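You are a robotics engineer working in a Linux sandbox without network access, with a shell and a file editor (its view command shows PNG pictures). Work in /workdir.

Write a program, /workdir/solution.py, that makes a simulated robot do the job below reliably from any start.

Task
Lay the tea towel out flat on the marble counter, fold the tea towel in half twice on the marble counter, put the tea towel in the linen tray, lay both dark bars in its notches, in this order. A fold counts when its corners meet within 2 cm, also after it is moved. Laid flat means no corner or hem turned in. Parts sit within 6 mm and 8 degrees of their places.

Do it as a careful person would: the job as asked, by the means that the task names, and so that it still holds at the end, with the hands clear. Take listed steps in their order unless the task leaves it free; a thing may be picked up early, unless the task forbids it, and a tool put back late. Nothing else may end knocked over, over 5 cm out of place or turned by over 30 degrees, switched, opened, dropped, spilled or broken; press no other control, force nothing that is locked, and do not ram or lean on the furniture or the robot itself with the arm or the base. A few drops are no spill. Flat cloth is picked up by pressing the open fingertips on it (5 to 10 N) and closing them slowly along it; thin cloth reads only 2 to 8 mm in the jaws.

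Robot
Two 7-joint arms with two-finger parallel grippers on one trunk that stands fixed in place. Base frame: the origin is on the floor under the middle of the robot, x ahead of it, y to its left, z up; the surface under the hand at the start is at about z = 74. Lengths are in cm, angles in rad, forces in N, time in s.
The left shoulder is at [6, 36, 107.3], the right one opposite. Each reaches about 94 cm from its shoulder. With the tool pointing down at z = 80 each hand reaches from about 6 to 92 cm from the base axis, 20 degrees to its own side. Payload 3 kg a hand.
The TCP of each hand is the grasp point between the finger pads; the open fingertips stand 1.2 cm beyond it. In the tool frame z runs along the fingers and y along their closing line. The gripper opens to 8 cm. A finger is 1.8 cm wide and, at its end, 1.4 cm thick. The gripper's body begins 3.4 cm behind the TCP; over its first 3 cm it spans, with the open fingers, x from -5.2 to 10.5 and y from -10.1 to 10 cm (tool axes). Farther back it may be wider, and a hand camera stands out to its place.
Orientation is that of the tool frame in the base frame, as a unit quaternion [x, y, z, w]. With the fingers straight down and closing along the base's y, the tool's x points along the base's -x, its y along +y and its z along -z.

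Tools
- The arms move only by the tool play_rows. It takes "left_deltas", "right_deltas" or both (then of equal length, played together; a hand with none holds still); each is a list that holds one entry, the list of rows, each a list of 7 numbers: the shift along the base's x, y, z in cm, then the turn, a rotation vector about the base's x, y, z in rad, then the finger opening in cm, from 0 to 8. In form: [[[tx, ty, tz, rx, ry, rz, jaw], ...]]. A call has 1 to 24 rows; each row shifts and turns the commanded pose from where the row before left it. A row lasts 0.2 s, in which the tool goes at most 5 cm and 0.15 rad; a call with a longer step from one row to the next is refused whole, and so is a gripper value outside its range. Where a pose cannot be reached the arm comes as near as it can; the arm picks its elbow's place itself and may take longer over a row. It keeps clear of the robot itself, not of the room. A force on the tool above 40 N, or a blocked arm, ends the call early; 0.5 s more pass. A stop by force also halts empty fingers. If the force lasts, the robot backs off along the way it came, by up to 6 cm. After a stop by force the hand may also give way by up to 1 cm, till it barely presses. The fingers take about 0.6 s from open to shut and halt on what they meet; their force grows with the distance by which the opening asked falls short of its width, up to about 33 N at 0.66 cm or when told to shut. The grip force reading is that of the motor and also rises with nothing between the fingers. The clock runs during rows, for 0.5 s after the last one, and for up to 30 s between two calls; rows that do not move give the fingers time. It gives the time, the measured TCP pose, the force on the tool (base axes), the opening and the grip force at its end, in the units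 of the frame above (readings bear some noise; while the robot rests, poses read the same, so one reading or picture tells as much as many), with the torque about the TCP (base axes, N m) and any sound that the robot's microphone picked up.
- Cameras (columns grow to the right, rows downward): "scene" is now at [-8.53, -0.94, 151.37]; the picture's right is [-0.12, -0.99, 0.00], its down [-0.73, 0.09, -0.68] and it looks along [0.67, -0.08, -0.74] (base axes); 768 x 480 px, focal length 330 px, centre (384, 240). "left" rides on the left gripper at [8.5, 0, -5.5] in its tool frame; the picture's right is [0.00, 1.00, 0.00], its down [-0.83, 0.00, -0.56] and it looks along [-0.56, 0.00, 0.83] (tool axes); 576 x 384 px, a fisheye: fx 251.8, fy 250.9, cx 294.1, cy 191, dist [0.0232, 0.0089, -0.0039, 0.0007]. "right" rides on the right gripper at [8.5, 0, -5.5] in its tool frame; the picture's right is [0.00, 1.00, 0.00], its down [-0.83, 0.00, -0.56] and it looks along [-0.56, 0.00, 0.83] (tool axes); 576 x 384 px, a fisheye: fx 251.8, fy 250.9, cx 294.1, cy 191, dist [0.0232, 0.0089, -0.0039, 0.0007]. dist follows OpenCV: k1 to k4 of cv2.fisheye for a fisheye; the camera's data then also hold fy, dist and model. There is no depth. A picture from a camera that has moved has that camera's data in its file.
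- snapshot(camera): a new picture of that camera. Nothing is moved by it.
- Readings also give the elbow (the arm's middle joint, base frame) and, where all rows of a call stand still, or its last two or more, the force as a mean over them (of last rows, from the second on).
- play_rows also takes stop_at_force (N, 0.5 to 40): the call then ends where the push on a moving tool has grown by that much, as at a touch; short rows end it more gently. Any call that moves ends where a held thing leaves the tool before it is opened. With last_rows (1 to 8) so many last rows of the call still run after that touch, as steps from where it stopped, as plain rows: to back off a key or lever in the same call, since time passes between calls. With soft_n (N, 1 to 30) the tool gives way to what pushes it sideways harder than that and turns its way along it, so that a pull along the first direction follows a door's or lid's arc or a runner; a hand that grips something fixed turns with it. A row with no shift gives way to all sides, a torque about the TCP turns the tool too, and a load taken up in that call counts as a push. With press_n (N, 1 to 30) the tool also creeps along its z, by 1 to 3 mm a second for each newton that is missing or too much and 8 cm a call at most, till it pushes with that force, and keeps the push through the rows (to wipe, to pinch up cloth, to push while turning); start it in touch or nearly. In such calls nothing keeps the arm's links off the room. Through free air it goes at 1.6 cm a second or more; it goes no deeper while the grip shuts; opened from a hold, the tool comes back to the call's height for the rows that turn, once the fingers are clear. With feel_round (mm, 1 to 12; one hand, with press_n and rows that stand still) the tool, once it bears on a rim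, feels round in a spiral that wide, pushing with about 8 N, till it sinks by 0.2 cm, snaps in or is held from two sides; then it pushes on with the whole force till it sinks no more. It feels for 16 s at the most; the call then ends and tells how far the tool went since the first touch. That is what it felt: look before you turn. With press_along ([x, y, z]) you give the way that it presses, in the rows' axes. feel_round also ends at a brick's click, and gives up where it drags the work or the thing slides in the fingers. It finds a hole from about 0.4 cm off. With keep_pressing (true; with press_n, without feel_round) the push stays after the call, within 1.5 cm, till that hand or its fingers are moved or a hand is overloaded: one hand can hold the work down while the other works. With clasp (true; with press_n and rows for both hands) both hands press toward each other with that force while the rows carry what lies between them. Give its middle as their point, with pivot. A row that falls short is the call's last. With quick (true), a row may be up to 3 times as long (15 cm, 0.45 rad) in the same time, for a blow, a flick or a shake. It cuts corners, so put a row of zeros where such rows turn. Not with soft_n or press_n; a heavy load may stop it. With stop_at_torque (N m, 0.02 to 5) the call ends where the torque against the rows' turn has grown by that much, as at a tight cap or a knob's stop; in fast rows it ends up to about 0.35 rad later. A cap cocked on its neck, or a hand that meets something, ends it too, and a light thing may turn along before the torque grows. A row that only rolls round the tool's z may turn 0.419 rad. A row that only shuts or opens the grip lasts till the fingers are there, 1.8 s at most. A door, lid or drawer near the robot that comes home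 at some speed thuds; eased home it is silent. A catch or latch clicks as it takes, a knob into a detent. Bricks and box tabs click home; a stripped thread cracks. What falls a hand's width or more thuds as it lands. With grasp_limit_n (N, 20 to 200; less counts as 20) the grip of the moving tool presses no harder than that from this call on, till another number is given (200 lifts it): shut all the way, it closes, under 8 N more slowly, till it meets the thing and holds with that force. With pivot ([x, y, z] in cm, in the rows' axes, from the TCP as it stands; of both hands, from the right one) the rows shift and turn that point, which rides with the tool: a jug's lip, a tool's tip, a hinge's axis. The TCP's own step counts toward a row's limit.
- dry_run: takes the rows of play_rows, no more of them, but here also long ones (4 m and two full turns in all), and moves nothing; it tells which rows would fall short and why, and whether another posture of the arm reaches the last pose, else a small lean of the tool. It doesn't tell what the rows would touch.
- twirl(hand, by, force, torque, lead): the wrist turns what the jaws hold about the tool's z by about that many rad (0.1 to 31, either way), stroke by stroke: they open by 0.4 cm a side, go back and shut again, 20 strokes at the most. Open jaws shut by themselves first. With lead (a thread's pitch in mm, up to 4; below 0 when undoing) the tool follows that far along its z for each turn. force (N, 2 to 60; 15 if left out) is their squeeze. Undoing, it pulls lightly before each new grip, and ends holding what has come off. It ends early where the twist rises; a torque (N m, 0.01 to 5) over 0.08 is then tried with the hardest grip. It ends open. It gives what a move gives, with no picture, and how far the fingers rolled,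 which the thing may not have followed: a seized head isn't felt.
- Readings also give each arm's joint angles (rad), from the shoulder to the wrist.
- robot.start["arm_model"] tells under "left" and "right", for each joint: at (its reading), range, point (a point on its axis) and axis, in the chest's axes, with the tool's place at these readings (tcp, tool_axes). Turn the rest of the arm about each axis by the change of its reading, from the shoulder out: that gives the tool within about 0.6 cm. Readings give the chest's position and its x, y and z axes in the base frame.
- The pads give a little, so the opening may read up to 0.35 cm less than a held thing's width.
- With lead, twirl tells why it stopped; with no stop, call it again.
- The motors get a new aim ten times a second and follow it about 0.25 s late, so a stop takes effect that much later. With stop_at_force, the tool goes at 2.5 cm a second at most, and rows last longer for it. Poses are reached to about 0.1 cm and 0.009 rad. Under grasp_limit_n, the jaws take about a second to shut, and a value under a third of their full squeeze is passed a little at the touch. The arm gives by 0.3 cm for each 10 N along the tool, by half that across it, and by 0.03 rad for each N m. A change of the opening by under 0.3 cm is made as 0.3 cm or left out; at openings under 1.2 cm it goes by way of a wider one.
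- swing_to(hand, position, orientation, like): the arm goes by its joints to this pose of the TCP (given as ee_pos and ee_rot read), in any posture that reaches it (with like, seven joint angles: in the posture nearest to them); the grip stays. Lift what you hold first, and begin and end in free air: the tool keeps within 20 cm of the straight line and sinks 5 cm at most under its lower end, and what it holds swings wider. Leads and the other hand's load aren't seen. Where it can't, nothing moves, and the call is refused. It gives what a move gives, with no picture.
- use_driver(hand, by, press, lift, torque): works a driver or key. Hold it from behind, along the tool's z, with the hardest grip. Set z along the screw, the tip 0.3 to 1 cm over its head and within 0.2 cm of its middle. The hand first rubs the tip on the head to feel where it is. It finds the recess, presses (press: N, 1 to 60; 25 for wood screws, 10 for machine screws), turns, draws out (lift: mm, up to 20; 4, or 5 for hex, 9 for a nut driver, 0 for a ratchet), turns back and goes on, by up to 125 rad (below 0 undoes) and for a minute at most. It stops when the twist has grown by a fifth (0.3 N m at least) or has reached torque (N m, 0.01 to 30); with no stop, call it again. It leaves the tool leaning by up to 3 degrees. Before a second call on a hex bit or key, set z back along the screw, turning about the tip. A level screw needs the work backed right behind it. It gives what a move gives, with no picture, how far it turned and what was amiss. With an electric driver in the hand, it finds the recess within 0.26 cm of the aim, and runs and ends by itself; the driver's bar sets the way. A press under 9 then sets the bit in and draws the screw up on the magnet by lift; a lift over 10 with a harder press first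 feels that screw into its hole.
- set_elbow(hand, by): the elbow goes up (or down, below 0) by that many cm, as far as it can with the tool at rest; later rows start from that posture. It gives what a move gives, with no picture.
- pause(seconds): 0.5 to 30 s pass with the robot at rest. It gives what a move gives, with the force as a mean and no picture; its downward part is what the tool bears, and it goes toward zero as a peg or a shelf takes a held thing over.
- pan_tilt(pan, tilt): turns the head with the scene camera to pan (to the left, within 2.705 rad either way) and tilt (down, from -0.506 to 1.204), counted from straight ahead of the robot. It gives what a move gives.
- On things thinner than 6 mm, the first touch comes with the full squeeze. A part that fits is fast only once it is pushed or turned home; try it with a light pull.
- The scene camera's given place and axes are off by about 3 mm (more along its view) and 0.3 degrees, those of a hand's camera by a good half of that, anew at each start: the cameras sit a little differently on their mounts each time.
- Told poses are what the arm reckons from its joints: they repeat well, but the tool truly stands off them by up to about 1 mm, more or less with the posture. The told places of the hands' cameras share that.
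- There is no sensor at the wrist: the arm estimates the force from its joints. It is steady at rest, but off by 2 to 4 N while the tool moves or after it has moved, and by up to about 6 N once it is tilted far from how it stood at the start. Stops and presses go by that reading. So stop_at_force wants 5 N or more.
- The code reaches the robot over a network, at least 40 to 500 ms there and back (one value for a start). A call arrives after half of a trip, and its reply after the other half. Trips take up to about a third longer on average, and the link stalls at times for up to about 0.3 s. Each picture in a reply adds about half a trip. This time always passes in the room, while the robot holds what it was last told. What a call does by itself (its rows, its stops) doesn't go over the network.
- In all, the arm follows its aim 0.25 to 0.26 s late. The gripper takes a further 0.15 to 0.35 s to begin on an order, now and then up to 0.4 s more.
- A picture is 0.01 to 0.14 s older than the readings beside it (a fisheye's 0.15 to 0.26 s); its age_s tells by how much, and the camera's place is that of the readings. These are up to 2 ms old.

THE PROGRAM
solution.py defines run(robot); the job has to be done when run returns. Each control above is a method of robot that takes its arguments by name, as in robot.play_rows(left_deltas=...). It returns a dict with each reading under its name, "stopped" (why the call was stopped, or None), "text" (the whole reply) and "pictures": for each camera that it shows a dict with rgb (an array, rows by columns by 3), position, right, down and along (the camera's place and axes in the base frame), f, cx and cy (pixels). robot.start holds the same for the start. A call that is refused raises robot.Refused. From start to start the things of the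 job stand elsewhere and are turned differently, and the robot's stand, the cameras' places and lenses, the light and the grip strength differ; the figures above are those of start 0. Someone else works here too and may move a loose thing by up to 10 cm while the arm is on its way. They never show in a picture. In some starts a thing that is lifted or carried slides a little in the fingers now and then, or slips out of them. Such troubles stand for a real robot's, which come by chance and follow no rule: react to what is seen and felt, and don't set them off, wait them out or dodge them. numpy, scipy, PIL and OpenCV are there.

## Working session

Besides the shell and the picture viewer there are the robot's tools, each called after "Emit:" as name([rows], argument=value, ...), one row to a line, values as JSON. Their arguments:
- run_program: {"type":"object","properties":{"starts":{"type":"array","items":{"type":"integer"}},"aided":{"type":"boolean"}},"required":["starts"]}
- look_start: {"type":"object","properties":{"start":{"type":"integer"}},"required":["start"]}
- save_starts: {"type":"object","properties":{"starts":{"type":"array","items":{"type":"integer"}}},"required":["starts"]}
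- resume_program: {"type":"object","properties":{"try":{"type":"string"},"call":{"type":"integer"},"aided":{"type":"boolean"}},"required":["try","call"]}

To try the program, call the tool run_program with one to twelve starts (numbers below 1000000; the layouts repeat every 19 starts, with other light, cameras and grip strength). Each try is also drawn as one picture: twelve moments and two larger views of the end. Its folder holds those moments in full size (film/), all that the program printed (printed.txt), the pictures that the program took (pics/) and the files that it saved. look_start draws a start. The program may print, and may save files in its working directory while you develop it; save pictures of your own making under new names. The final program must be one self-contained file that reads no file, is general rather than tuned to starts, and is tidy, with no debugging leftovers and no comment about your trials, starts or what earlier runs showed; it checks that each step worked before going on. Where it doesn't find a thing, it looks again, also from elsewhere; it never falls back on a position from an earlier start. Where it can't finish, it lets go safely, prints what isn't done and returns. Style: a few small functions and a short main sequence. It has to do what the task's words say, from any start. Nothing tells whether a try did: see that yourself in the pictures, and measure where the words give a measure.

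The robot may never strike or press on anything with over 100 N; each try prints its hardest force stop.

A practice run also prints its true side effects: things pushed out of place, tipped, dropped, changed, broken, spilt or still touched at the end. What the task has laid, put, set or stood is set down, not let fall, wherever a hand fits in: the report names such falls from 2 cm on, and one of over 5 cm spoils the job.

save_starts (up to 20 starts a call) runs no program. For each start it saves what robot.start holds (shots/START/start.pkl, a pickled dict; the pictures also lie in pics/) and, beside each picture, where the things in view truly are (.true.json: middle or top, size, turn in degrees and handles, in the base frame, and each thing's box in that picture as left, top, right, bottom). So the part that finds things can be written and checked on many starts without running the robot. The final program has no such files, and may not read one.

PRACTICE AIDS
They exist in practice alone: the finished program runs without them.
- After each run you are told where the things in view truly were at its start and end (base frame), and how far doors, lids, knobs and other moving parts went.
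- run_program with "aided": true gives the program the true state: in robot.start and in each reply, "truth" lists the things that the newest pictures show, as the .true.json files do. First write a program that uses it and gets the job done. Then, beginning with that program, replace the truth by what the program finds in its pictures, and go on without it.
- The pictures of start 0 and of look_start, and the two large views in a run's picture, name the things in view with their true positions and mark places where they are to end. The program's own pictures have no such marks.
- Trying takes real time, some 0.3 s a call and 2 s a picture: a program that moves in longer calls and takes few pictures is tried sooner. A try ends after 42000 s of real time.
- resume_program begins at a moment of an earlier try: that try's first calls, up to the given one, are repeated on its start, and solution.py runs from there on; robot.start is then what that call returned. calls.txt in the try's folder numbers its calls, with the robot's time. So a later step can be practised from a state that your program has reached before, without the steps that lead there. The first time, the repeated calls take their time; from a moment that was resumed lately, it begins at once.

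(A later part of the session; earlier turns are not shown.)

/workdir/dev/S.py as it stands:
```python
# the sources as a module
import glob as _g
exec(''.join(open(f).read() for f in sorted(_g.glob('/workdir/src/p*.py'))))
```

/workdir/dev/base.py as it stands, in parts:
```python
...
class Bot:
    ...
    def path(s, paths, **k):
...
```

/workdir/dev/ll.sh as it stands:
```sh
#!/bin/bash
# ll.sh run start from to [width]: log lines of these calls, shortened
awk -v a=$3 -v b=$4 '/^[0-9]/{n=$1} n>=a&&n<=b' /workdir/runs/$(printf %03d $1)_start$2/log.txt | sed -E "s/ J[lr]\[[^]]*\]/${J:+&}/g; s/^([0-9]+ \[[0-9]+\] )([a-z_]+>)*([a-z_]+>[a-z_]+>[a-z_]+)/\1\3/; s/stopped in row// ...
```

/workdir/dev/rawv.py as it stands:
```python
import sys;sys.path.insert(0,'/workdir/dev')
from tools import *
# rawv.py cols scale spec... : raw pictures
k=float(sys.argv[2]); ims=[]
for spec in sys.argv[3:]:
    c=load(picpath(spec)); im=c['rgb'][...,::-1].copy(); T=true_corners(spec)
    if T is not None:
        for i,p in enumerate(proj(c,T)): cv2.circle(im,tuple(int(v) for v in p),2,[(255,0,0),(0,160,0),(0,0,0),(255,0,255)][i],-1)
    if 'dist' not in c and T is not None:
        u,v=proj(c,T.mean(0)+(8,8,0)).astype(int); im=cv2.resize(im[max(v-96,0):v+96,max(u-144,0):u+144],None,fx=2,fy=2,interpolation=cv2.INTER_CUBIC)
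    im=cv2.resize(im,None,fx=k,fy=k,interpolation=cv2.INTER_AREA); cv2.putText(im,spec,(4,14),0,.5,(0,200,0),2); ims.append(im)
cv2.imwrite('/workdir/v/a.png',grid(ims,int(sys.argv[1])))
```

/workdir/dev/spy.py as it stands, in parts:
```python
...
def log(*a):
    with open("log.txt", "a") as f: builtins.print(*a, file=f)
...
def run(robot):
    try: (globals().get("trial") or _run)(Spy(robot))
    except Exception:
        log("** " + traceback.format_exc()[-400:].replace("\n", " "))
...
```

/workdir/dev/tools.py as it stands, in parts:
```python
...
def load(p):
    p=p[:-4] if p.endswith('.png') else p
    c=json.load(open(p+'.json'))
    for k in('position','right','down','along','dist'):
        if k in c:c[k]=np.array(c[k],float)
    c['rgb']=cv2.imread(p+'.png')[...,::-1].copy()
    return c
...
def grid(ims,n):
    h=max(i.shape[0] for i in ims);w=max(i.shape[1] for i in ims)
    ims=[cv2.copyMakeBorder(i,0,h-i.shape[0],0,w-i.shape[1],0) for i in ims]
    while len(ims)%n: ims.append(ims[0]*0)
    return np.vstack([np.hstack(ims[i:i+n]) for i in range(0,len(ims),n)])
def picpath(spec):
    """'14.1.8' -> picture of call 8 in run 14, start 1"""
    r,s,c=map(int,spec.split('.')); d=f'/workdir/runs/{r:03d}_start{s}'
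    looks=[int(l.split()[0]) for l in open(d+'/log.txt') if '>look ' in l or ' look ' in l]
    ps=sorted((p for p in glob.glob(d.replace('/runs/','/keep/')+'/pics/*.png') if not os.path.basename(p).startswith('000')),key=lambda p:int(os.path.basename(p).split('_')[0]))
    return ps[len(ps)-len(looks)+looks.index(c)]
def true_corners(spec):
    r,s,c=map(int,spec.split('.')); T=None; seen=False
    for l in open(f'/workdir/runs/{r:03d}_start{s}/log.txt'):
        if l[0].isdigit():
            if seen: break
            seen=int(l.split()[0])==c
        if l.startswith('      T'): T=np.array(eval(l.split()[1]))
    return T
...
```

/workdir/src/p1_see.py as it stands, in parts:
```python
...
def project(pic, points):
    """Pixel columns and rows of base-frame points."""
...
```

```bash
cd /workdir; dev/ll.sh 86 463 140 191 230
```

```text
140 [307] release>rise>move L[60.3,31.4,88.0] F[-1,0,0] o4.03 R[60.3,-17.4,88.0] F[-1,-1,0] o4.0
141 [310] put_down>move L[40.2,34.0,104.0] F[0,0,0] o4.03 R[40.3,-36.0,103.9] F[0,0,0] o4.0
142 [311] spread>overview>move R[40.3,-36.0,104.1] F[-1,0,0] o4.0
143 [313] overview>view>move L[42.3,10.1,107.0] F[-2,1,0] o1.53
144 [0] view>see_cloth>look left
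   in_order [[61.9,38.2],[46.6,9.8],[62.1,-16.2],[76.9,19.4]] sides [32.3,30.3,38.6,24.0]
   corners [([41.1, 1.9], 56, -32, 0.043), ([61.2, -15.0], 129, 50, 0.079), ([69.9, -2.0], -139, 147, 0.135)]
145 [316] spread>spread_by_corner>move R[40.2,-36.0,104.0] F[-1,-1,0] o4.0
146 [318] spread>spread_by_corner><genexpr>>move L[42.5,0.9,87.0] F[-2,0,0] o5.99
147 [0] spread>spread_by_corner><genexpr>>look left
   corners [([41.2, 1.7], -32, 53, 0.053), ([62.2, -15.2], 135, 43, 0.09), ([72.2, 17.0], -136, 154, 0.125)]
148 [322] spread>spread_by_corner><genexpr>>pinch>touch_down>move L[42.9,1.2,80.5] F[-2,0,0] o4.78
149 [325] spread>spread_by_corner><genexpr>>pinch>touch_down>feel L[42.9,1.0,76.3] F[-1,0,2] o4.78
150 [328] spread>spread_by_corner><genexpr>>pinch>press L[43.8,2.3,75.4] F[-5,-4,10] o1.16
      T [[42.6,2.5,74.3],[60.9,30.5,75.7],[52.1,8.4,74.1],[61.3,-13.2,74.1]] 0.44 77.9
151 [329] spread>spread_by_corner><genexpr>>pinch>grip>shift L[43.9,2.3,75.4] F[-3,1,12] o0.2
      T [[42.5,3.2,75.1],[60.8,30.5,75.7],[52.1,8.4,74.1],[61.3,-13.2,74.1]] 0.44 77.8
152 [333] pinch_tail>trail>move L[43.2,-20.8,135.6] F[-1,2,0] o0.2 R[40.3,-36.0,104.0] F[-1,-1,0] o4.0
      T [[43.3,-19.4,134.9],[43.2,-17.7,91.7],[54.3,-22.3,86.5],[47.9,-19.5,106.2]] 0.09 135.7
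153 [335] pinch_tail>trail>rest
      T [[43.3,-19.4,134.8],[43.3,-19.9,91.5],[54.1,-19.2,86.5],[48.2,-19.2,106.3]] 0.08 135.7
154 [340] pinch_tail>trail>move L[43.1,33.0,101.1] F[-2,0,0] o0.2
      T [[43.2,34.7,100.8],[44.8,13.4,74.1],[53.7,8.5,74.5],[43.1,29.2,75.1]] 0.24 100.8
155 [343] pinch_tail>view>move R[41.3,-9.0,102.0] F[-1,-2,0] o1.51
156 [0] view>see_cloth>look right
157 [346] pinch_tail>pinch_tip>move R[49.8,8.2,93.9] F[-1,0,1] o1.51
158 [347] pinch>touch_down>move R[49.7,8.2,80.6] F[0,-1,0] o5.41
159 [350] pinch>touch_down>feel R[49.7,8.3,76.1] F[0,-2,1] o5.41
      T [[43.2,34.7,100.8],[44.8,13.4,74.1],[53.6,8.4,74.1],[43.1,29.2,75.1]] 0.24 100.8
160 [353] pinch_tip>pinch>press R[49.8,8.4,75.5] F[1,-2,9] o1.29
      T [[43.2,34.7,100.8],[45.1,13.3,74.1],[51.5,8.5,74.0],[43.3,28.8,75.1]] 0.22 100.8
161 [359] pinch>grip>shift R[49.8,8.4,75.5] F[-1,-2,10] o0.7
      T [[43.2,34.7,100.8],[45.2,13.3,74.1],[51.5,8.6,74.0],[43.3,28.7,75.1]] 0.22 100.8
162 [360] pinch_tail>rise>move R[49.7,8.3,81.5] F[0,0,0] o0.51
      T [[43.2,34.7,100.8],[45.2,13.1,74.1],[50.9,5.9,77.3],[44.4,27.3,75.1]] 0.22 100.8
163 [363] spread_by_corner>lay_diagonal>move L[27.3,23.2,106.0] F[-1,0,-1] o0.2 R[27.3,-9.1,106.0] F[0,-2,-1] o0.51
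      T [[27.2,24.8,105.6],[23.8,-4.4,75.3],[26.7,-12.1,101.9],[24.1,3.4,83.7]] 0.22 106.8
164 [368] spread_by_corner>lay_diagonal>feel L[27.3,32.1,105.9] F[-1,0,-2] o0.2 R[27.2,-18.0,106.0] F[0,-2,0] o0.36 STOP  19 (left hand): the force on the tool changed by as muc
      T [[27.2,33.8,105.6],[26.8,57.5,73.0],[26.1,44.5,54.6],[24.7,41.3,78.2]] 0.12 105.7
165 [372] spread_by_corner>lay_diagonal>move L[60.3,31.1,84.0] F[-2,1,0] o0.2 R[60.3,-17.0,84.0] F[-1,0,0] o0.0
      T [[60.4,32.8,83.6],[29.0,36.6,64.2],[29.8,26.4,51.4],[32.8,26.6,75.5]] 0.24 83.7
166 [373] release>grip>shift R[60.3,-17.0,84.0] F[-1,0,0] o4.0
      T [[60.4,32.7,83.7],[28.9,36.6,64.2],[30.1,26.3,51.4],[32.8,26.6,75.5]] 0.24 83.8
167 [374] release>rise>move R[60.3,-17.0,88.0] F[0,-2,-1] o4.0
      T [[60.4,32.7,83.6],[28.9,36.6,64.2],[30.0,26.3,51.4],[32.8,26.6,75.5]] 0.24 83.7
168 [377] pinch_mate>view>move R[39.2,-4.9,101.1] F[-2,-1,0] o1.5
      T [[60.4,32.7,83.7],[28.9,36.6,64.2],[30.1,26.3,51.4],[32.8,26.6,75.5]] 0.24 83.7
169 [0] view>see_cloth>look right
   corners [([30.6, 37.4], -1, -100, 0.11), ([50.6, 27.4], 63, 169, 0.121), ([44.5, 24.1], 168, 69, 0.133), ([33.0, 20.4], 38, 141, 0.134), ([37.2, 37.4], -180, -101, 0.138)]
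170 [380] release>grip>shift L[60.3,31.1,84.0] F[-3,0,-1] o3.99
      T [[52.0,31.9,74.4],[29.8,37.6,53.3],[31.3,30.0,40.5],[26.8,27.1,67.2]] 0.18 76.6
171 [381] release>rise>move L[60.3,31.1,88.0] F[-1,0,-1] o3.99
      T [[5.4,28.2,1.0],[30.4,38.1,2.0],[33.3,27.8,0.1],[25.5,28.4,0.1]] 0.19 7.3
172 [383] spread>overview>move R[40.2,-36.0,104.0] F[-1,-1,-1] o1.5
173 [386] overview>view>move L[42.2,9.9,106.9] F[-2,1,0] o1.5
174 [0] view>see_cloth>look left
175 [388] spread>overview>move L[40.3,34.0,104.0] F[-2,0,0] o1.5
176 [389] overview>view>move R[42.3,-36.0,107.1] F[-1,0,0] o1.5
177 [0] view>see_cloth>look right
** Starting over with the towel: the towel does not show
178 [391] release>grip>shift L[40.3,34.0,104.0] F[-3,0,-1] o3.99 R[42.3,-36.0,107.0] F[-1,0,0] o4.0
179 [392] release>rise>move L[40.3,34.0,104.0] F[-2,0,0] o3.99 R[42.2,-36.0,107.0] F[-1,-2,1] o4.0
180 [392] put_down>move L[40.3,34.0,104.0] F[-2,0,0] o3.99 R[40.3,-36.0,104.0] F[-2,-1,0] o4.0
181 [393] spread>overview>move R[40.2,-36.0,104.0] F[-1,-1,1] o4.0
182 [396] overview>view>move L[42.3,10.1,107.0] F[-3,0,1] o1.5
183 [0] view>see_cloth>look left
184 [398] spread>overview>move L[40.3,34.0,104.0] F[-2,-1,0] o1.5
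185 [400] overview>view>move R[42.2,-36.0,107.0] F[-1,-1,0] o1.5
186 [0] view>see_cloth>look right
** Starting over with the towel: the towel does not show
187 [402] release>grip>shift L[40.2,33.9,104.0] F[-1,-1,-1] o3.99 R[42.2,-36.0,107.0] F[-1,-1,0] o4.0
188 [403] release>rise>move L[40.2,33.9,104.0] F[-2,0,-1] o3.99 R[42.3,-36.0,107.0] F[-2,-2,0] o4.0
189 [404] put_down>move L[40.2,34.1,104.0] F[-3,0,-1] o3.99 R[40.3,-36.0,104.0] F[1,-1,-1] o4.0
** Not done: the towel is not folded and in the tray, and no bar is laid
190 [405] release>grip>shift L[40.2,34.1,104.0] F[-2,-1,-1] o3.99 R[40.3,-36.0,104.0] F[-1,-1,0] o4.0
191 [406] release>rise>move L[40.2,34.1,104.0] F[-2,-1,-1] o3.99 R[40.3,-36.0,104.0] F[-1,-1,0] o4.0
```

View /workdir/runs/086_start463/film.png

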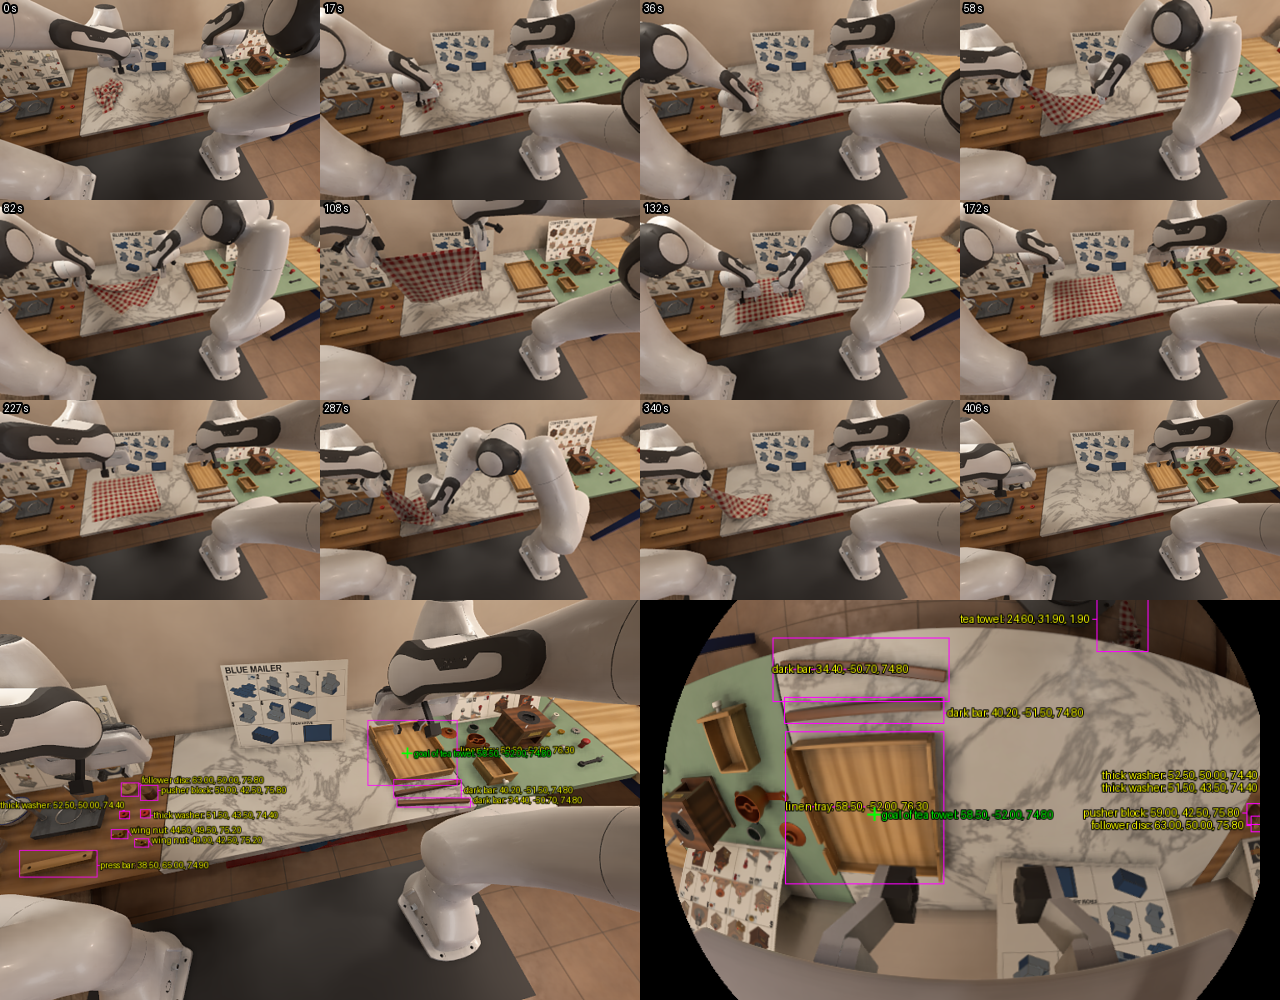

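```bash
cd /workdir; dev/ll.sh 86 406 44 54 230; dev/ll.sh 86 482 249 257 230; grep -h "left the t" runs/08[0-6]_*/log.txt | sed 's/^[0-9]* \[[0-9]*\] //; s/ J[lr]\[[^]]*\]//g' | awk '{print $1}' | sort | uniq -c
```

```text
44 [0] spread_by_corner>pinch_mate>look right
      T [[58.5,30.9,80.8],[44.2,-3.7,74.2],[61.1,-21.0,75.3],[37.7,12.0,74.1]] 0.48 83.2
   corners [([44.0, -3.6], 60, -35, 0.038), ([37.4, 12.2], -53, 40, 0.064)]
45 [90] pinch>touch_down>move R[45.3,-2.4,80.6] F[0,1,1] o4.82
      T [[58.4,30.9,80.8],[44.2,-3.7,74.2],[61.1,-21.0,75.3],[37.7,12.0,74.1]] 0.48 83.3
46 [92] pinch>touch_down>feel R[45.3,-2.3,76.2] F[0,0,2] o4.82
      T [[58.5,30.9,80.8],[44.2,-3.7,74.2],[61.1,-21.0,75.3],[37.7,12.0,74.1]] 0.48 83.2
47 [96] pinch_mate>pinch>press R[46.8,-3.0,75.4] F[-2,1,10] o1.42
      T [[58.5,30.9,80.8],[46.3,-3.2,75.2],[61.2,-21.1,75.3],[37.7,12.3,74.1]] 0.48 83.2
48 [101] pinch>grip>shift R[46.9,-3.0,75.4] F[-2,1,10] o0.73
      T [[58.5,30.9,80.8],[46.8,-3.4,75.2],[61.2,-21.1,75.3],[37.7,12.3,74.1]] 0.48 83.2
49 [102] lay_flat>rise>move L[60.3,31.2,84.0] F[1,2,0] o0.17 R[46.8,-3.1,83.5] F[0,1,1] o0.0 STOP  3 (right hand): the held thing left the tool; the comma
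      T [[58.5,30.9,80.8],[44.2,-3.8,74.9],[61.2,-21.1,75.3],[37.7,12.3,74.1]] 0.49 83.3
** Spreading the towel again:  3 (right hand): the held thing left the tool
50 [104] release>grip>shift L[60.4,31.2,84.0] F[1,2,0] o3.96 R[46.8,-3.1,83.5] F[0,2,1] o3.99
      T [[62.9,34.7,75.4],[44.2,-3.8,74.9],[61.1,-21.2,75.2],[37.7,12.3,74.1]] 0.54 77.4
51 [105] release>rise>move L[60.3,31.2,88.0] F[1,-1,0] o3.96 R[46.8,-3.1,88.0] F[0,1,0] o3.99
      T [[62.9,34.7,75.4],[44.2,-3.8,74.9],[61.2,-21.3,75.2],[37.7,12.3,74.1]] 0.55 77.4
52 [108] spread>put_down>move L[40.2,34.0,104.0] F[2,2,0] o3.96 R[40.2,-36.0,104.0] F[0,1,0] o3.99
53 [109] spread>overview>move R[40.3,-35.9,104.0] F[0,0,0] o3.99
54 [111] overview>view>move L[42.2,10.0,107.0] F[1,1,0] o1.45
249 [659] pinch>touch_down>move R[44.0,-2.8,80.6] F[2,0,0] o4.8
      T [[42.7,-3.9,74.5],[60.2,31.9,83.1],[40.1,13.6,74.1],[60.8,-16.3,74.1]] 0.49 84.0
250 [661] pinch>touch_down>feel R[43.9,-2.7,76.2] F[2,0,-1] o4.8
251 [664] pinch_mate>pinch>press R[45.4,-3.3,75.4] F[0,1,8] o1.2
      T [[45.3,-4.7,75.1],[60.2,31.9,83.1],[40.1,13.6,74.1],[60.8,-16.3,74.1]] 0.49 84.0
252 [670] pinch>grip>shift R[45.5,-3.4,75.4] F[0,-1,8] o0.73
      T [[45.2,-4.8,75.0],[60.2,31.9,83.1],[40.1,13.6,74.1],[60.8,-16.3,74.1]] 0.49 84.0
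253 [671] lay_flat>rise>move L[60.3,31.0,84.0] F[0,-1,0] o0.29 R[45.3,-3.6,83.6] F[2,0,0] o0.0 STOP  3 (right hand): the held thing left the tool; the comma
      T [[42.8,-3.8,74.6],[60.2,31.9,83.1],[40.1,13.6,74.1],[60.8,-16.3,74.1]] 0.49 84.0
** Spreading the towel again:  3 (right hand): the held thing left the tool
254 [673] release>grip>shift L[60.3,30.9,84.0] F[0,-1,0] o4.0 R[45.3,-3.6,83.6] F[1,0,-1] o4.0
      T [[42.8,-3.8,74.6],[60.4,32.6,74.1],[40.1,13.6,74.1],[60.8,-16.3,74.1]] 0.51 77.2
255 [674] release>rise>move L[60.3,30.9,88.0] F[0,-2,0] o4.0 R[45.3,-3.5,88.0] F[1,1,-1] o4.0
256 [677] spread>put_down>move L[40.3,34.0,104.0] F[0,-1,0] o4.0 R[40.2,-36.1,104.0] F[2,0,-1] o4.0
257 [678] spread>overview>move R[40.4,-36.0,104.0] F[2,1,0] o4.0
      2 **
      2 spread>spread_by_corner><genexpr>>pinch>press
      2 spread>spread_by_corner>lay_flat>rise>move
      1 spread>spread_by_corner>pinch_flap>fetch_towel>pinch>press
      1 spread>spread_by_corner>pinch_flap>pinch_tip>pinch>press
      4 spread>spread_by_corner>pinch_tail>pinch_tip>pinch>press
      1 spread>spread_by_corner>pinch_tail>rise>move
```

```bash
cd /workdir; dev/ll.sh 86 463 55 106 200 | grep -v "^      T" | grep -v "rise>move\|touch_down\|overview>"; python dev/rawv.py 3 1.0 86.463.59 86.463.73 86.463.81 86.463.96 86.463.104 86.482.67
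```

```text
55 [118] release>grip>shift L[38.7,28.7,79.7] F[0,-1,0] o5.04 R[38.8,-12.7,79.8] F[0,0,1] o4.98
59 [0] view>see_cloth>look left
   in_order [[34.8,28.4],[35.1,-16.0],[69.1,-16.0],[69.1,28.4]] sides [44.4,34.0,44.4,34.3]
   fit_sheet U 2.45 skew -0.81 std 0.057 flaw 0.42 tips [0.3,0.8,0.3,0.2] sides [43.9,32.5,45.5,35.0] quad [[34.4,28.2],[35.6,-15.6],[68.1,-17.3],[69.5,28.2]]
60 [128] slide>stroke>move L[49.2,20.4,88.0] F[-2,0,0] o8.0 R[49.5,-7.4,88.0] F[-1,-1,0] o7.98
63 [138] slide>stroke>press L[37.8,21.9,75.6] F[1,1,4] o8.0 R[38.0,-5.8,75.5] F[1,-2,7] o7.98
65 [142] slide>stroke>move L[53.3,21.9,88.0] F[-1,1,0] o8.0 R[53.2,-6.0,88.0] F[0,-1,0] o7.98
68 [151] slide>stroke>press L[64.9,21.9,75.4] F[-6,-1,9] o8.0 R[64.9,-5.9,75.4] F[-3,-1,11] o7.98
69 [152] slide>stroke>press L[65.5,21.9,75.4] F[-6,1,10] o8.0 R[65.4,-5.9,75.3] F[-4,-2,9] o7.98
73 [0] view>see_cloth>look left
   in_order [[35.0,30.1],[35.0,-14.4],[69.5,-14.4],[69.2,29.3]] sides [44.5,34.5,43.7,34.2]
   fit_sheet U 0.89 skew -0.96 std 0.045 flaw 0.15 tips [0.2,0.3,-0.2,0.5] sides [44.2,34.1,44.6,34.5] quad [[34.9,30.0],[35.4,-14.2],[69.5,-15.2],[69.3,29.5]]
74 [162] slide>stroke>move L[64.4,25.7,88.2] F[-1,2,-1] o0.0 R[39.0,-10.4,88.0] F[-1,-2,1] o0.0
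77 [169] slide>stroke>press L[65.5,27.2,75.4] F[-5,-4,10] o0.0 R[37.8,-11.9,75.6] F[1,0,7] o0.0
81 [0] view>see_cloth>look left
   in_order [[37.4,29.2],[35.4,-14.3],[68.5,-13.0],[70.4,30.7]] sides [43.5,33.1,43.8,33.0]
   fit_sheet U 1.76 skew 1.40 std 0.046 flaw 0.16 tips [0.2,0.3,-0.2,0.6] sides [43.2,33.6,44.2,34.3] quad [[36.4,29.2],[35.6,-14.1],[69.2,-14.0],[70.7,30.1]]
82 [177] slide>stroke>move L[51.3,21.6,88.1] F[0,0,0] o8.0 R[49.4,-5.0,88.0] F[0,-1,-1] o8.0
85 [186] slide>stroke>press L[39.6,21.4,75.6] F[1,0,3] o8.0 R[39.5,-5.2,75.5] F[2,-2,6] o8.0
86 [187] slide>stroke>press L[37.8,21.3,75.6] F[3,2,4] o8.0 R[37.9,-5.2,75.5] F[1,-2,7] o8.0
88 [191] slide>stroke>move L[53.2,22.0,88.0] F[-1,0,0] o8.0 R[53.2,-5.9,88.0] F[-1,-1,0] o8.0
91 [201] slide>stroke>press L[65.1,22.0,75.4] F[-5,-1,10] o8.0 R[64.9,-5.9,75.3] F[-3,-1,12] o8.0
92 [201] slide>stroke>press L[65.7,21.9,75.4] F[-6,0,10] o8.0 R[65.4,-5.9,75.3] F[-2,-1,9] o8.0
96 [0] view>see_cloth>look left
   in_order [[35.4,29.5],[35.4,-14.3],[69.5,-12.7],[69.9,30.6]] sides [43.8,34.1,43.3,34.5]
   fit_sheet U 1.08 skew 0.42 std 0.044 flaw 0.15 tips [0.1,0.3,-0.2,0.6] sides [43.9,34.2,44.1,34.5] quad [[35.5,29.8],[35.9,-14.1],[70.1,-13.5],[69.9,30.6]]
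97 [211] slide>stroke>move L[64.6,26.9,88.1] F[-2,1,-2] o0.0 R[39.4,-10.2,88.1] F[-2,-1,1] o0.0
100 [217] slide>stroke>press L[65.3,27.8,75.4] F[-5,-3,9] o0.0 R[38.7,-11.0,75.5] F[1,1,7] o0.0
104 [0] view>see_cloth>look left
   in_order [[36.9,29.9],[36.0,-13.6],[69.2,-12.5],[70.3,31.3]] sides [43.6,33.2,43.8,33.4]
   fit_sheet U 1.73 skew 0.72 std 0.046 flaw 0.15 tips [0.1,0.4,-0.3,0.7] sides [43.3,33.7,44.3,34.3] quad [[36.2,30.0],[36.1,-13.3],[69.7,-13.4],[70.5,30.9]]
   corners [([36.2, 30.0], -87, 3, 0.036), ([70.5, 31.3], -87, 177, 0.051), ([69.9, -13.1], 90, 175, 0.069), ([36.1, -13.5], -5, 93, 0.074)]
105 [227] spread>spread_by_corner>move R[40.3,-36.0,104.0] F[0,-1,-1] o0.0
106 [229] spread>spread_by_corner><genexpr>>draw_in>slide>stroke>move L[39.9,26.6,88.0] F[-1,1,-1] o0.0
```

View /workdir/v/a.png

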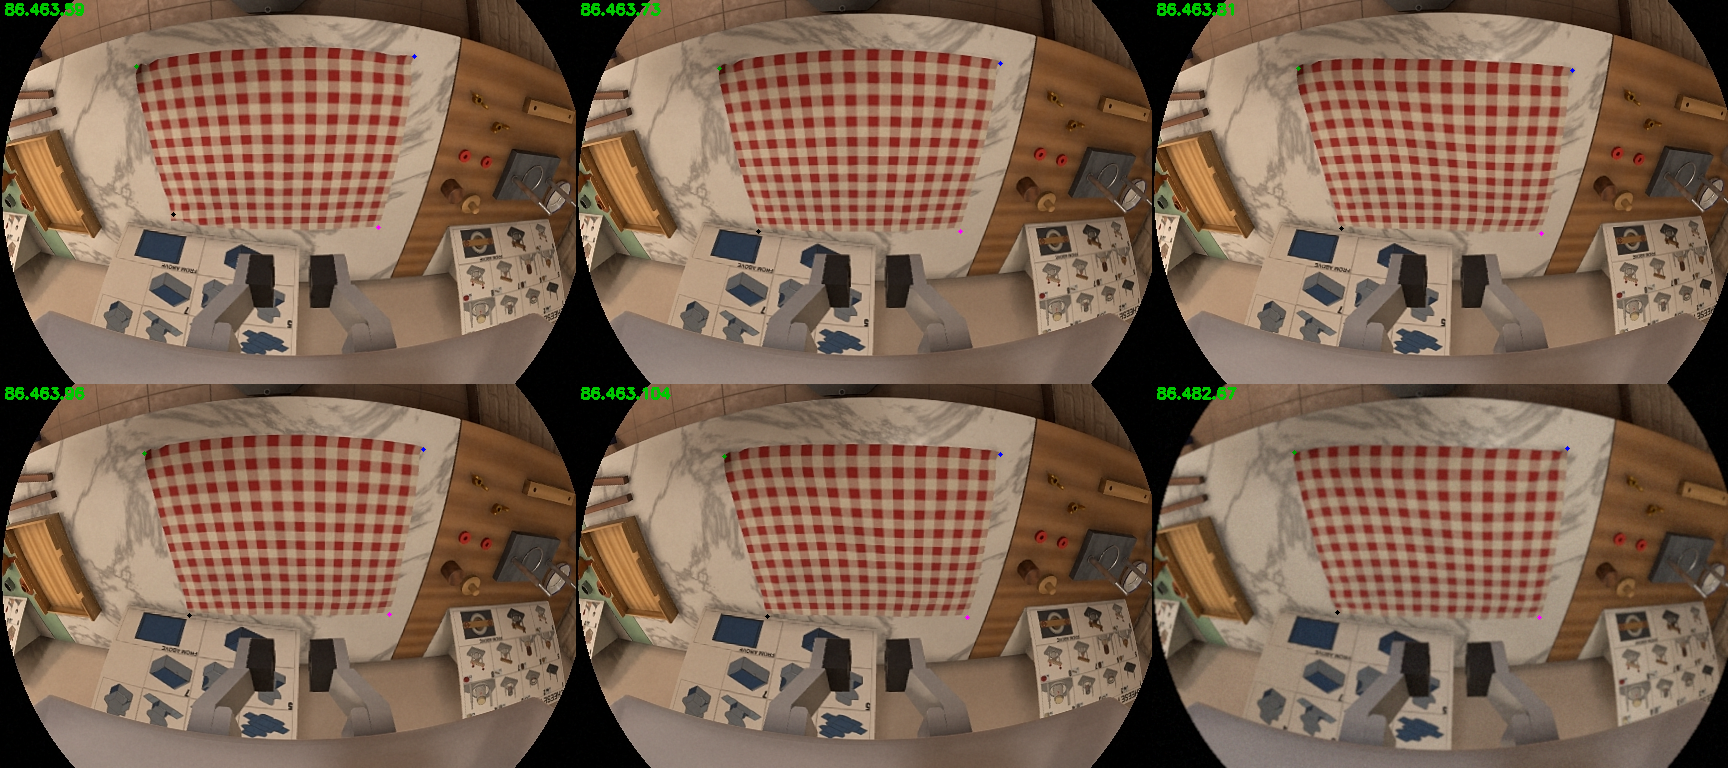

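```bash
cd /workdir; cat dev/trayv.py; cat dev/f4.py; cat dev/tv.py | head -40; python dev/trayv.py 86
```

```text
import sys;sys.path.insert(0,'/workdir/dev')
from tools import *
# trayv.py cols run[.start]... : the looks at the towel in the tray, with the true corners
ims=[]
for a in sys.argv[2:]:
    r,*s=a.split('.')
    for d in sorted(glob.glob(f'/workdir/runs/{int(r):03d}_start'+(s[0] if s else '*'))):
        st=int(d.split('start')[1])
        for l in open(d+'/log.txt'):
            if 'check_stowed' in l and 'see_cloth>look' in l:
                spec=f'{int(r)}.{st}.{l.split()[0]}'; F,cy=layout(st); c=load(picpath(spec)); k=13
                im=top(c,F+11,F+45,cy-52,cy-24,k,75.7); im=np.clip(im.astype('f')*210/np.percentile(im,90),0,255).astype('u1')
                T=true_corners(spec)
                if T is not None:
                    for p in T: cv2.circle(im,(int((cy-24-p[1])*k),int((F+45-p[0])*k)),2,(255,0,0),-1)
                    spec+=' %.1f'%max(np.linalg.norm(a-b) for a in T for b in T)
                cv2.putText(im,spec,(4,14),0,.5,(0,200,0),2); ims.append(im)
cv2.imwrite('/workdir/v/a.png',grid(ims,int(sys.argv[1])))
TRIES, ROUNDS = 3, 9
def lay_bars(arms, site):
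    tray, _ = see_tray(arms, site)
    cloth, quad = see_pack(arms, site, "right", tray.at - (2, 0), way(tray.angle), TOP + 1.5)
    arms.jaw["right"] = 0.5
    spot = pose(quad[0] + 3 * way(tray.angle - 45), TOUCH + 1.3, tray.angle + 45)
    arms.move(right=[raised(spot, 88)])
    arms.touch_down(right=spot)
    arms.press(10, right=[[0] * 6 + [0.5]] * 6)
    arms.rise("right")
    log("   peek tray", R(_truth(ROBOT)[ORDER]), "[0,0,0] [0,0]")
_fa = fold_again
def fold_again(arms, *a):
    arms.look("left")
    return _fa(arms, *a)
import sys;sys.path.insert(0,'/workdir/dev')
from tools import *
# tv.py cols scale spec...  : plan views of the towel's place
ims=[]
for spec in sys.argv[3:]:
    s=int(spec.split('.')[1]); F,cy=layout(s); c=load(picpath(spec)); lane=np.clip(cy+16.5,8,21)
    im=top(c,F-7,F+43,lane-32,lane+32,float(sys.argv[2])); im=np.clip(im.astype('f')*200/np.percentile(im,80),0,255).astype('u1')
    cv2.putText(im,spec,(4,14),0,.5,(0,200,0),2); ims.append(im)
cv2.imwrite('/workdir/v/a.png',grid(ims,int(sys.argv[1])))Traceback (most recent call last):
  File "/workdir/dev/trayv.py", line 18, in <module>
    cv2.imwrite('/workdir/v/a.png',grid(ims,int(sys.argv[1])))
                                   ~~~~^^^^^^^^^^^^^^^^^^^^^^
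  File "/workdir/dev/tools.py", line 29, in grid
    h=max(i.shape[0] for i in ims);w=max(i.shape[1] for i in ims)
ValueError: max() iterable argument is empty
```

```bash
cd /workdir; cat > dev/trayc.py <<'E'
import sys;sys.path.insert(0,'/workdir/dev')
from tools import *
import S
# trayc.py cols run[.start]... : crops round the corners in the tray, from both looks
ims=[]
for a in sys.argv[2:]:
    r,*s=a.split('.')
    for d in sorted(glob.glob(f'/workdir/runs/{int(r):03d}_start'+(s[0] if s else '*'))):
        st=int(d.split('start')[1]); row=[]
        L=[l for l in open(d+'/log.txt') if 'check_stowed' in l and 'look' in l][-2:]
        for l in L:
            spec=f'{int(r)}.{st}.{l.split()[0]}'; c=load(picpath(spec)); T=true_corners(spec)
            u,v=S.project(c,np.array(T)); cu,cv=int(u.mean()),int(v.mean()); w=36 if 'see_tray' in l else 48
            im=cv2.copyMakeBorder(np.ascontiguousarray(c['rgb'][...,::-1]),60,60,60,60,0)[cv+60-w:cv+60+w,cu+60-w:cu+60+w]
            im=cv2.resize(im,(280,280),interpolation=cv2.INTER_CUBIC); im=np.clip(im.astype('f')*220/np.percentile(im,95),0,255).astype('u1')
            for x,y in zip(u,v): cv2.circle(im,(int((x-cu+w+.5)*140/w),int((y-cv+w+.5)*140/w)),2,(255,0,0),-1)
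            cv2.putText(im,spec+' '+str(np.round(np.sort(np.array(T)[:,2])-74.8,1)),(2,14),0,.42,(0,160,0),1); ims.append(im)
cv2.imwrite('/workdir/v/a.png',grid(ims,int(sys.argv[1])))
E
python dev/trayc.py 6 86
```

```text
(no output)
```

View /workdir/v/a.png

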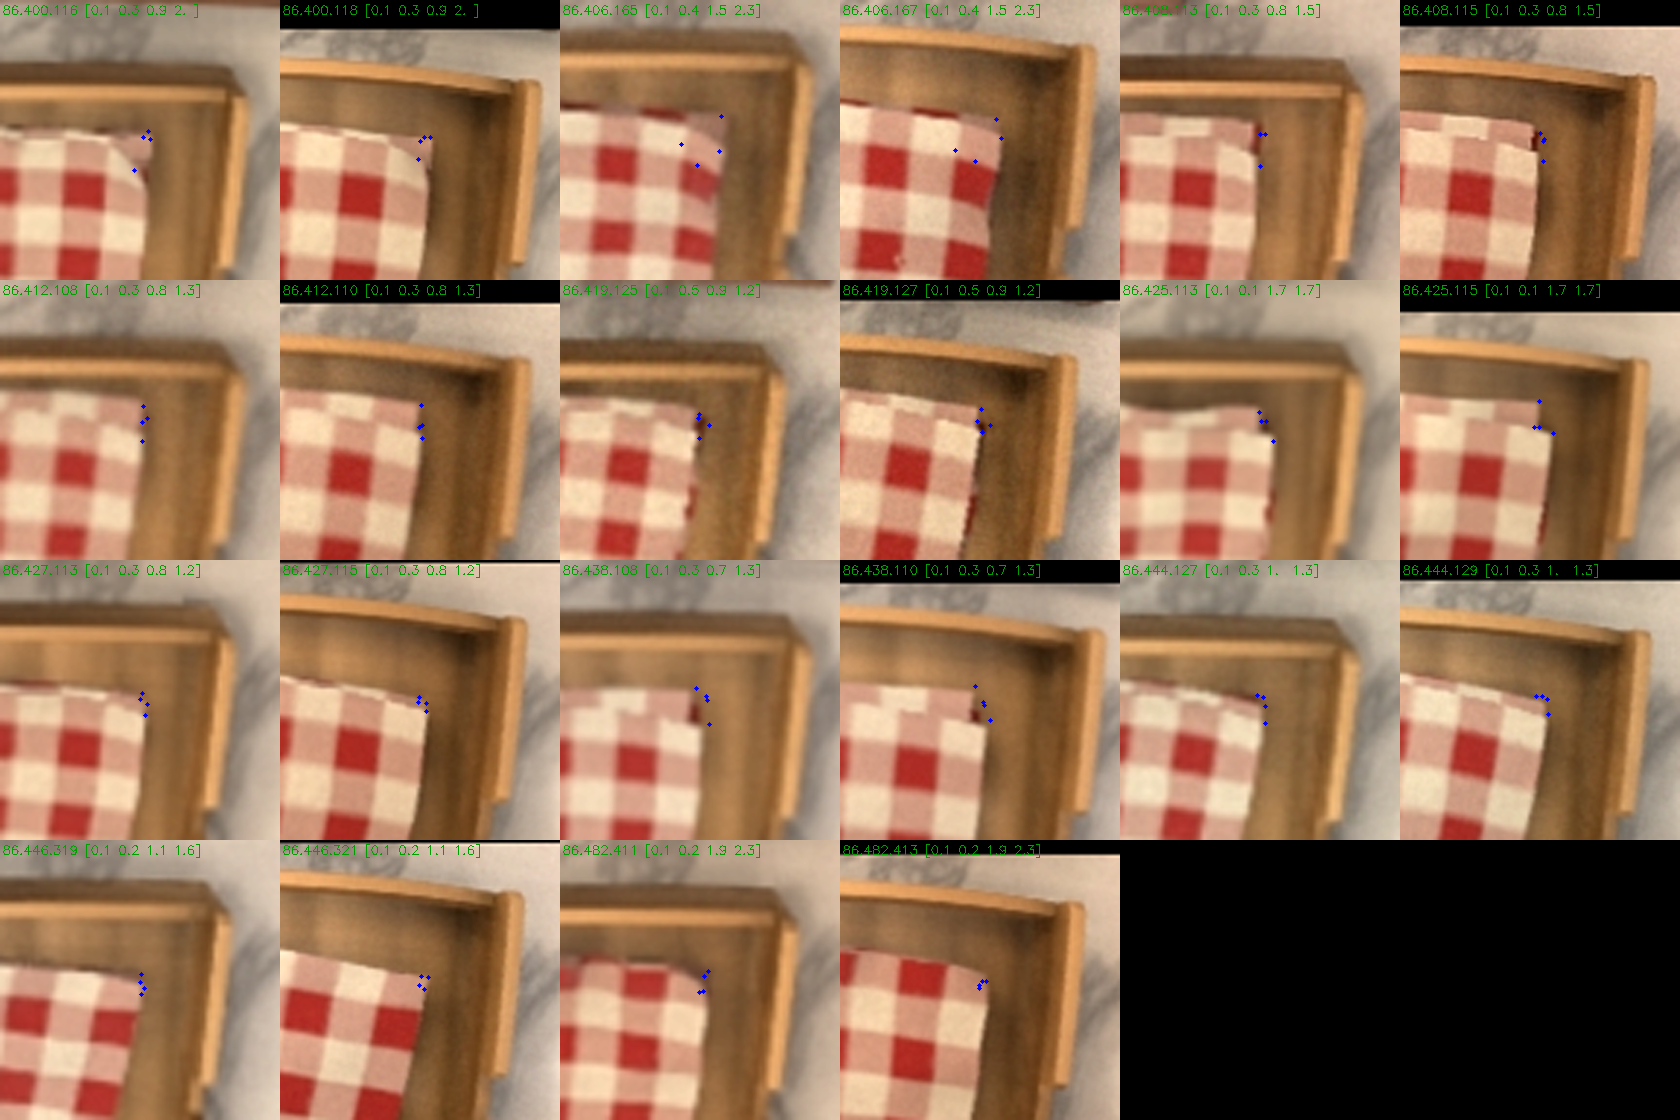

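```bash
cd /workdir; python dev/swq.py 84 | sed 's/     swing/\n     swing/g' | grep -v "^$" | grep "start\|tray  " | cut -c1-100; cat runs/086_start400/calls.txt | sed -n 95,118p | cut -c1-100; dev/ll.sh 86 400 83 118 170
```

```text
084_start361
     tray   split -0.8,-0.1 mid +0.2,-1.0 low +0.0,+0.0 z [0.9 1.1 1.5 2.3]  1.1/1.8
     tray   split -0.9,-0.2 mid +0.1,-0.9 low -0.1,-0.1 z [0.9 1.  1.4 2.2]  1.2/1.6
084_start362
     tray   split +0.5,+0.0 mid +0.8,+0.2 low +0.7,+0.6 z [0.9 1.  2.1 2.2]  1.5/1.8
     tray   split +0.5,+0.0 mid +0.8,+0.2 low +0.7,+0.6 z [0.9 1.  2.1 2.2]  1.5/1.8
084_start364
     tray   split -1.3,-0.5 mid +0.1,-0.5 low +0.3,-0.2 z [0.9 1.1 1.4 1.7]  1.4/1.4
     tray   split -1.3,-0.5 mid +0.0,-0.5 low +0.2,-0.2 z [0.9 1.1 1.4 1.7]  1.4/1.4
084_start366
     tray   split -0.7,-0.1 mid -0.4,-0.7 low +0.0,+0.1 z [0.9 1.1 1.6 2. ]  1.1/1.3
     tray   split -0.7,-0.1 mid -0.4,-0.7 low +0.0,+0.1 z [0.9 1.1 1.5 1.9]  1.1/1.2
084_start367
     tray   split -0.8,+0.3 mid +0.7,+0.2 low +0.4,+0.4 z [0.9 1.8 1.9 2.7]  1.3/2.0
     tray   split -0.6,+0.2 mid +0.6,+0.2 low +0.3,+0.4 z [0.9 1.8 1.8 2.6]  1.1/1.9
084_start368
084_start370
     tray   split -1.0,+0.1 mid +0.1,+0.0 low -0.3,+0.1 z [0.9 1.1 1.6 2.1]  1.0/1.4
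     tray   split -0.9,+0.1 mid +0.1,+0.0 low -0.3,+0.1 z [0.9 1.1 1.4 1.9]  0.9/1.2
084_start371
     tray   split +0.3,+0.2 mid +0.4,-0.2 low +0.2,+0.2 z [0.9 1.  1.7 2. ]  0.7/1.2
     tray   split +0.2,+0.3 mid +0.5,-0.2 low +0.2,+0.2 z [0.9 1.1 1.5 1.9]  0.7/1.2
084_start374
     tray   split -0.1,-0.3 mid -0.6,-0.8 low +0.3,+0.3 z [0.9 0.9 1.7 2. ]  1.4/1.6
     tray   split +0.0,-0.2 mid -0.5,-0.8 low +0.3,+0.3 z [0.9 0.9 1.7 2. ]  1.2/1.5
084_start375
     tray   split -0.6,+0.3 mid +0.8,-0.0 low +0.1,+0.1 z [0.9 1.1 1.2 2.3]  1.2/1.8
     tray   split -0.6,+0.3 mid +0.8,-0.0 low +0.0,+0.1 z [0.9 1.  1.2 2.2]  1.1/1.7
084_start376
     tray   split -0.9,+0.1 mid -0.2,-0.1 low +0.0,+0.0 z [0.9 1.1 1.8 2. ]  0.9/1.1
     tray   split -0.9,+0.1 mid -0.2,-0.1 low +0.1,+0.0 z [0.9 1.1 1.7 2. ]  0.9/1.1
084_start393
     tray   split -1.2,-0.5 mid +0.2,-0.7 low -0.1,-0.1 z [0.9 1.  1.4 2.2]  1.3/1.6
     tray   split -1.3,-0.5 mid +0.3,-0.8 low -0.1,-0.1 z [0.9 1.  1.3 2.2]  1.4/1.7
95 214.0 s play_rows
96 215.1 s play_rows
97 217.6 s play_rows
98 221.1 s play_rows
99 222.5 s play_rows
100 224.2 s play_rows
101 224.3 s snapshot
102 226.0 s play_rows
103 226.2 s snapshot
104 230.7 s play_rows
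105 232.7 s play_rows
106 235.0 s play_rows
107 236.2 s play_rows
108 239.9 s play_rows
109 245.0 s play_rows
110 246.6 s pause
111 251.1 s play_rows
112 254.4 s play_rows
113 255.7 s play_rows
114 257.4 s play_rows
115 259.4 s play_rows
116 259.6 s snapshot
117 261.5 s play_rows
118 261.6 s snapshot
83 [194] see_corners>see_corners>move R[41.4,-17.4,96.9] F[0,2,1] o6.03
84 [0] see_corners>see_cloth>look right
85 [196] see_corners>see_corners>move R[45.6,-25.5,104.1] F[0,2,1] o6.03
   peek strip [[39.8,-4.5,74.1],[40.0,-4.0,74.3],[39.7,41.2,74.8],[39.9,41.1,74.1]] [56.0,38.3,77.6] [39.5,-4.3]
   with_mate [[39.7,-4.1],[39.94,-4.1]]
86 [202] fold_again>move L[48.1,1.4,80.4] F[0,1,0] o0.27
      T [[32.9,3.8,74.2],[40.0,-3.9,74.3],[39.8,-4.4,74.1],[33.1,5.1,75.1]] 0.32 80.4
87 [203] fold_again>move L[55.8,-2.2,77.8] F[-2,0,0] o0.27
      T [[39.5,-4.7,74.9],[40.0,-4.3,74.2],[39.8,-4.5,74.1],[39.8,-4.0,76.0]] 0.26 77.9
88 [204] see_corners>see_corners>move R[41.5,-17.5,97.0] F[1,1,1] o6.03
89 [0] see_corners>see_cloth>look right
90 [206] see_corners>see_corners>move R[45.4,-25.5,104.1] F[1,2,2] o6.03
   peek swing [[39.8,-4.5,74.1],[40.0,-4.3,74.2],[39.5,-4.7,74.9],[39.8,-4.0,76.0]] [55.9,-2.2,77.8] [39.5,-4.3]
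   fit_top 0.050
   with_mate [[39.66,-3.97],[39.66,-3.97]]
   gap 0.35 [[39.7,-4.1],[39.94,-4.1],[39.66,-3.97],[39.66,-3.97],[39.6,-4.2]]
91 [208] release>grip>shift L[55.9,-2.2,77.8] F[1,0,2] o6.01
      T [[39.5,-4.7,74.9],[40.0,-4.3,74.3],[39.8,-4.5,74.1],[39.8,-4.0,76.0]] 0.26 76.0
92 [209] release>rise>move L[55.9,-2.2,88.0] F[0,0,0] o6.01
93 [212] see_pack>view>move L[47.4,7.5,98.7] F[0,-1,0] o1.53
94 [0] view>see_cloth>look left
   in_order [[39.7,-4.5],[56.9,-4.5],[56.9,17.4],[39.7,17.9]] sides [17.2,21.9,17.2,22.4]
95 [214] slide_to_edge>stroke>move L[47.1,4.9,87.9] F[1,0,2] o8.0
96 [215] stroke>touch_down>move L[47.2,5.0,80.5] F[0,0,0] o8.0
97 [218] stroke>touch_down>feel L[47.0,5.0,76.2] F[1,-2,1] o8.0
98 [221] slide_to_edge>stroke>press L[43.4,9.3,75.6] F[1,-3,8] o7.98
      T [[31.3,9.1,73.5],[32.3,9.0,72.9],[32.0,9.1,72.6],[31.6,9.4,74.8]] 0.26 75.9
99 [222] stroke>rise>move L[43.2,9.4,87.6] F[0,0,0] o8.0
      T [[31.2,9.2,73.5],[32.3,9.0,72.9],[32.0,9.1,72.5],[31.6,9.4,74.8]] 0.26 75.9
100 [224] see_pack>view>move L[45.2,9.5,98.8] F[2,1,-1] o1.53
101 [0] view>see_cloth>look left
   in_order [[32.0,9.6],[41.9,-4.5],[59.6,9.6],[48.9,23.2]] sides [17.2,22.6,17.3,21.7]
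102 [226] put_in_tray>see_tray>move R[46.5,-33.6,106.0] F[0,1,0] o8.0
103 [0] put_in_tray>see_tray>look right
   find_boxes (28.0, 22.8) 74.0 [63.52,-36.85,0.16]
104 [231] put_in_tray>take_corners>move L[45.4,44.5,104.0] F[2,1,0] o1.53 R[33.1,9.6,82.1] F[2,2,1] o8.0
105 [233] put_in_tray>take_corners>move R[35.8,9.6,73.5] F[1,2,2] o8.0
      T [[31.4,9.2,73.0],[32.4,9.0,72.6],[32.2,9.1,72.2],[32.7,9.2,74.9]] 0.26 75.9
106 [235] put_in_tray>take_corners R[34.2,9.6,75.3] F[2,3,1] o1.36
      T [[31.8,9.0,77.0],[32.1,9.1,76.2],[32.1,9.1,76.0],[33.2,9.1,77.5]] 0.26 77.5
107 [236] take_corners>grip>shift R[34.3,9.6,75.5] F[2,2,5] o0.46
      T [[32.1,9.1,77.4],[32.5,9.1,76.8],[32.5,9.1,76.6],[33.7,9.4,77.8]] 0.26 77.8
108 [240] put_in_tray>take_corners>move R[49.4,9.5,103.8] F[-1,1,0] o0.43
      T [[49.6,8.9,106.8],[49.4,9.0,106.2],[49.3,9.0,106.1],[50.8,9.2,105.6]] 0.08 106.8
109 [245] put_in_tray>move R[75.9,-46.4,105.6] F[0,1,1] o0.43
      T [[75.7,-46.9,108.5],[75.6,-46.8,107.9],[75.5,-46.6,107.8],[76.8,-47.5,107.3]] 0.08 108.5
110 [247] put_in_tray>rest
      T [[75.7,-46.9,108.5],[75.6,-46.7,107.9],[75.5,-46.6,107.8],[76.8,-47.5,107.3]] 0.07 108.5
111 [251] put_in_tray>move R[59.2,-36.7,81.9] F[0,2,1] o0.43
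      T [[58.5,-36.8,84.9],[58.5,-36.7,84.2],[58.4,-36.6,84.1],[59.8,-37.6,84.0]] 0.2 84.9
112 [254] put_in_tray>feel R[56.0,-31.8,79.5] F[1,1,2] o0.43
      T [[55.1,-31.7,82.4],[55.1,-31.7,81.7],[55.1,-31.6,81.6],[56.4,-32.5,81.7]] 0.24 82.4
113 [256] release>grip>shift R[56.1,-31.7,79.5] F[0,2,2] o4.04
      T [[54.9,-31.6,80.4],[54.3,-31.0,79.6],[54.3,-30.8,79.6],[56.0,-32.3,79.8]] 0.25 80.4
114 [257] release>rise>move R[56.1,-31.8,87.9] F[0,2,0] o4.04
      T [[52.1,-28.7,75.7],[52.3,-28.9,75.1],[52.1,-28.7,74.9],[53.0,-29.4,76.8]] 0.26 76.8
115 [259] check_stowed>see_tray>move R[46.4,-33.5,106.1] F[0,2,0] o8.0
116 [0] check_stowed>see_tray>look right
   find_boxes (28.0, 22.8) 74.0 [63.48,-36.87,0.18]
117 [262] see_pack>view>move R[61.6,-36.8,99.5] F[1,1,1] o1.45
118 [0] view>see_cloth>look right
   in_order [[53.1,-28.6],[51.1,-46.1],[73.8,-47.1],[74.8,-29.9]] sides [17.6,22.8,17.2,21.8]
   fit_pack std 0.054 flaw 0.14
   pack [-0.4,-0.1] [0.3,0.4]
   peek tray [[52.1,-28.7,74.9],[52.3,-28.9,75.1],[52.1,-28.7,75.7],[53.0,-29.4,76.8]] [0,0,0] [0,0]
** The towel lies folded in the tray, under both bars.
```

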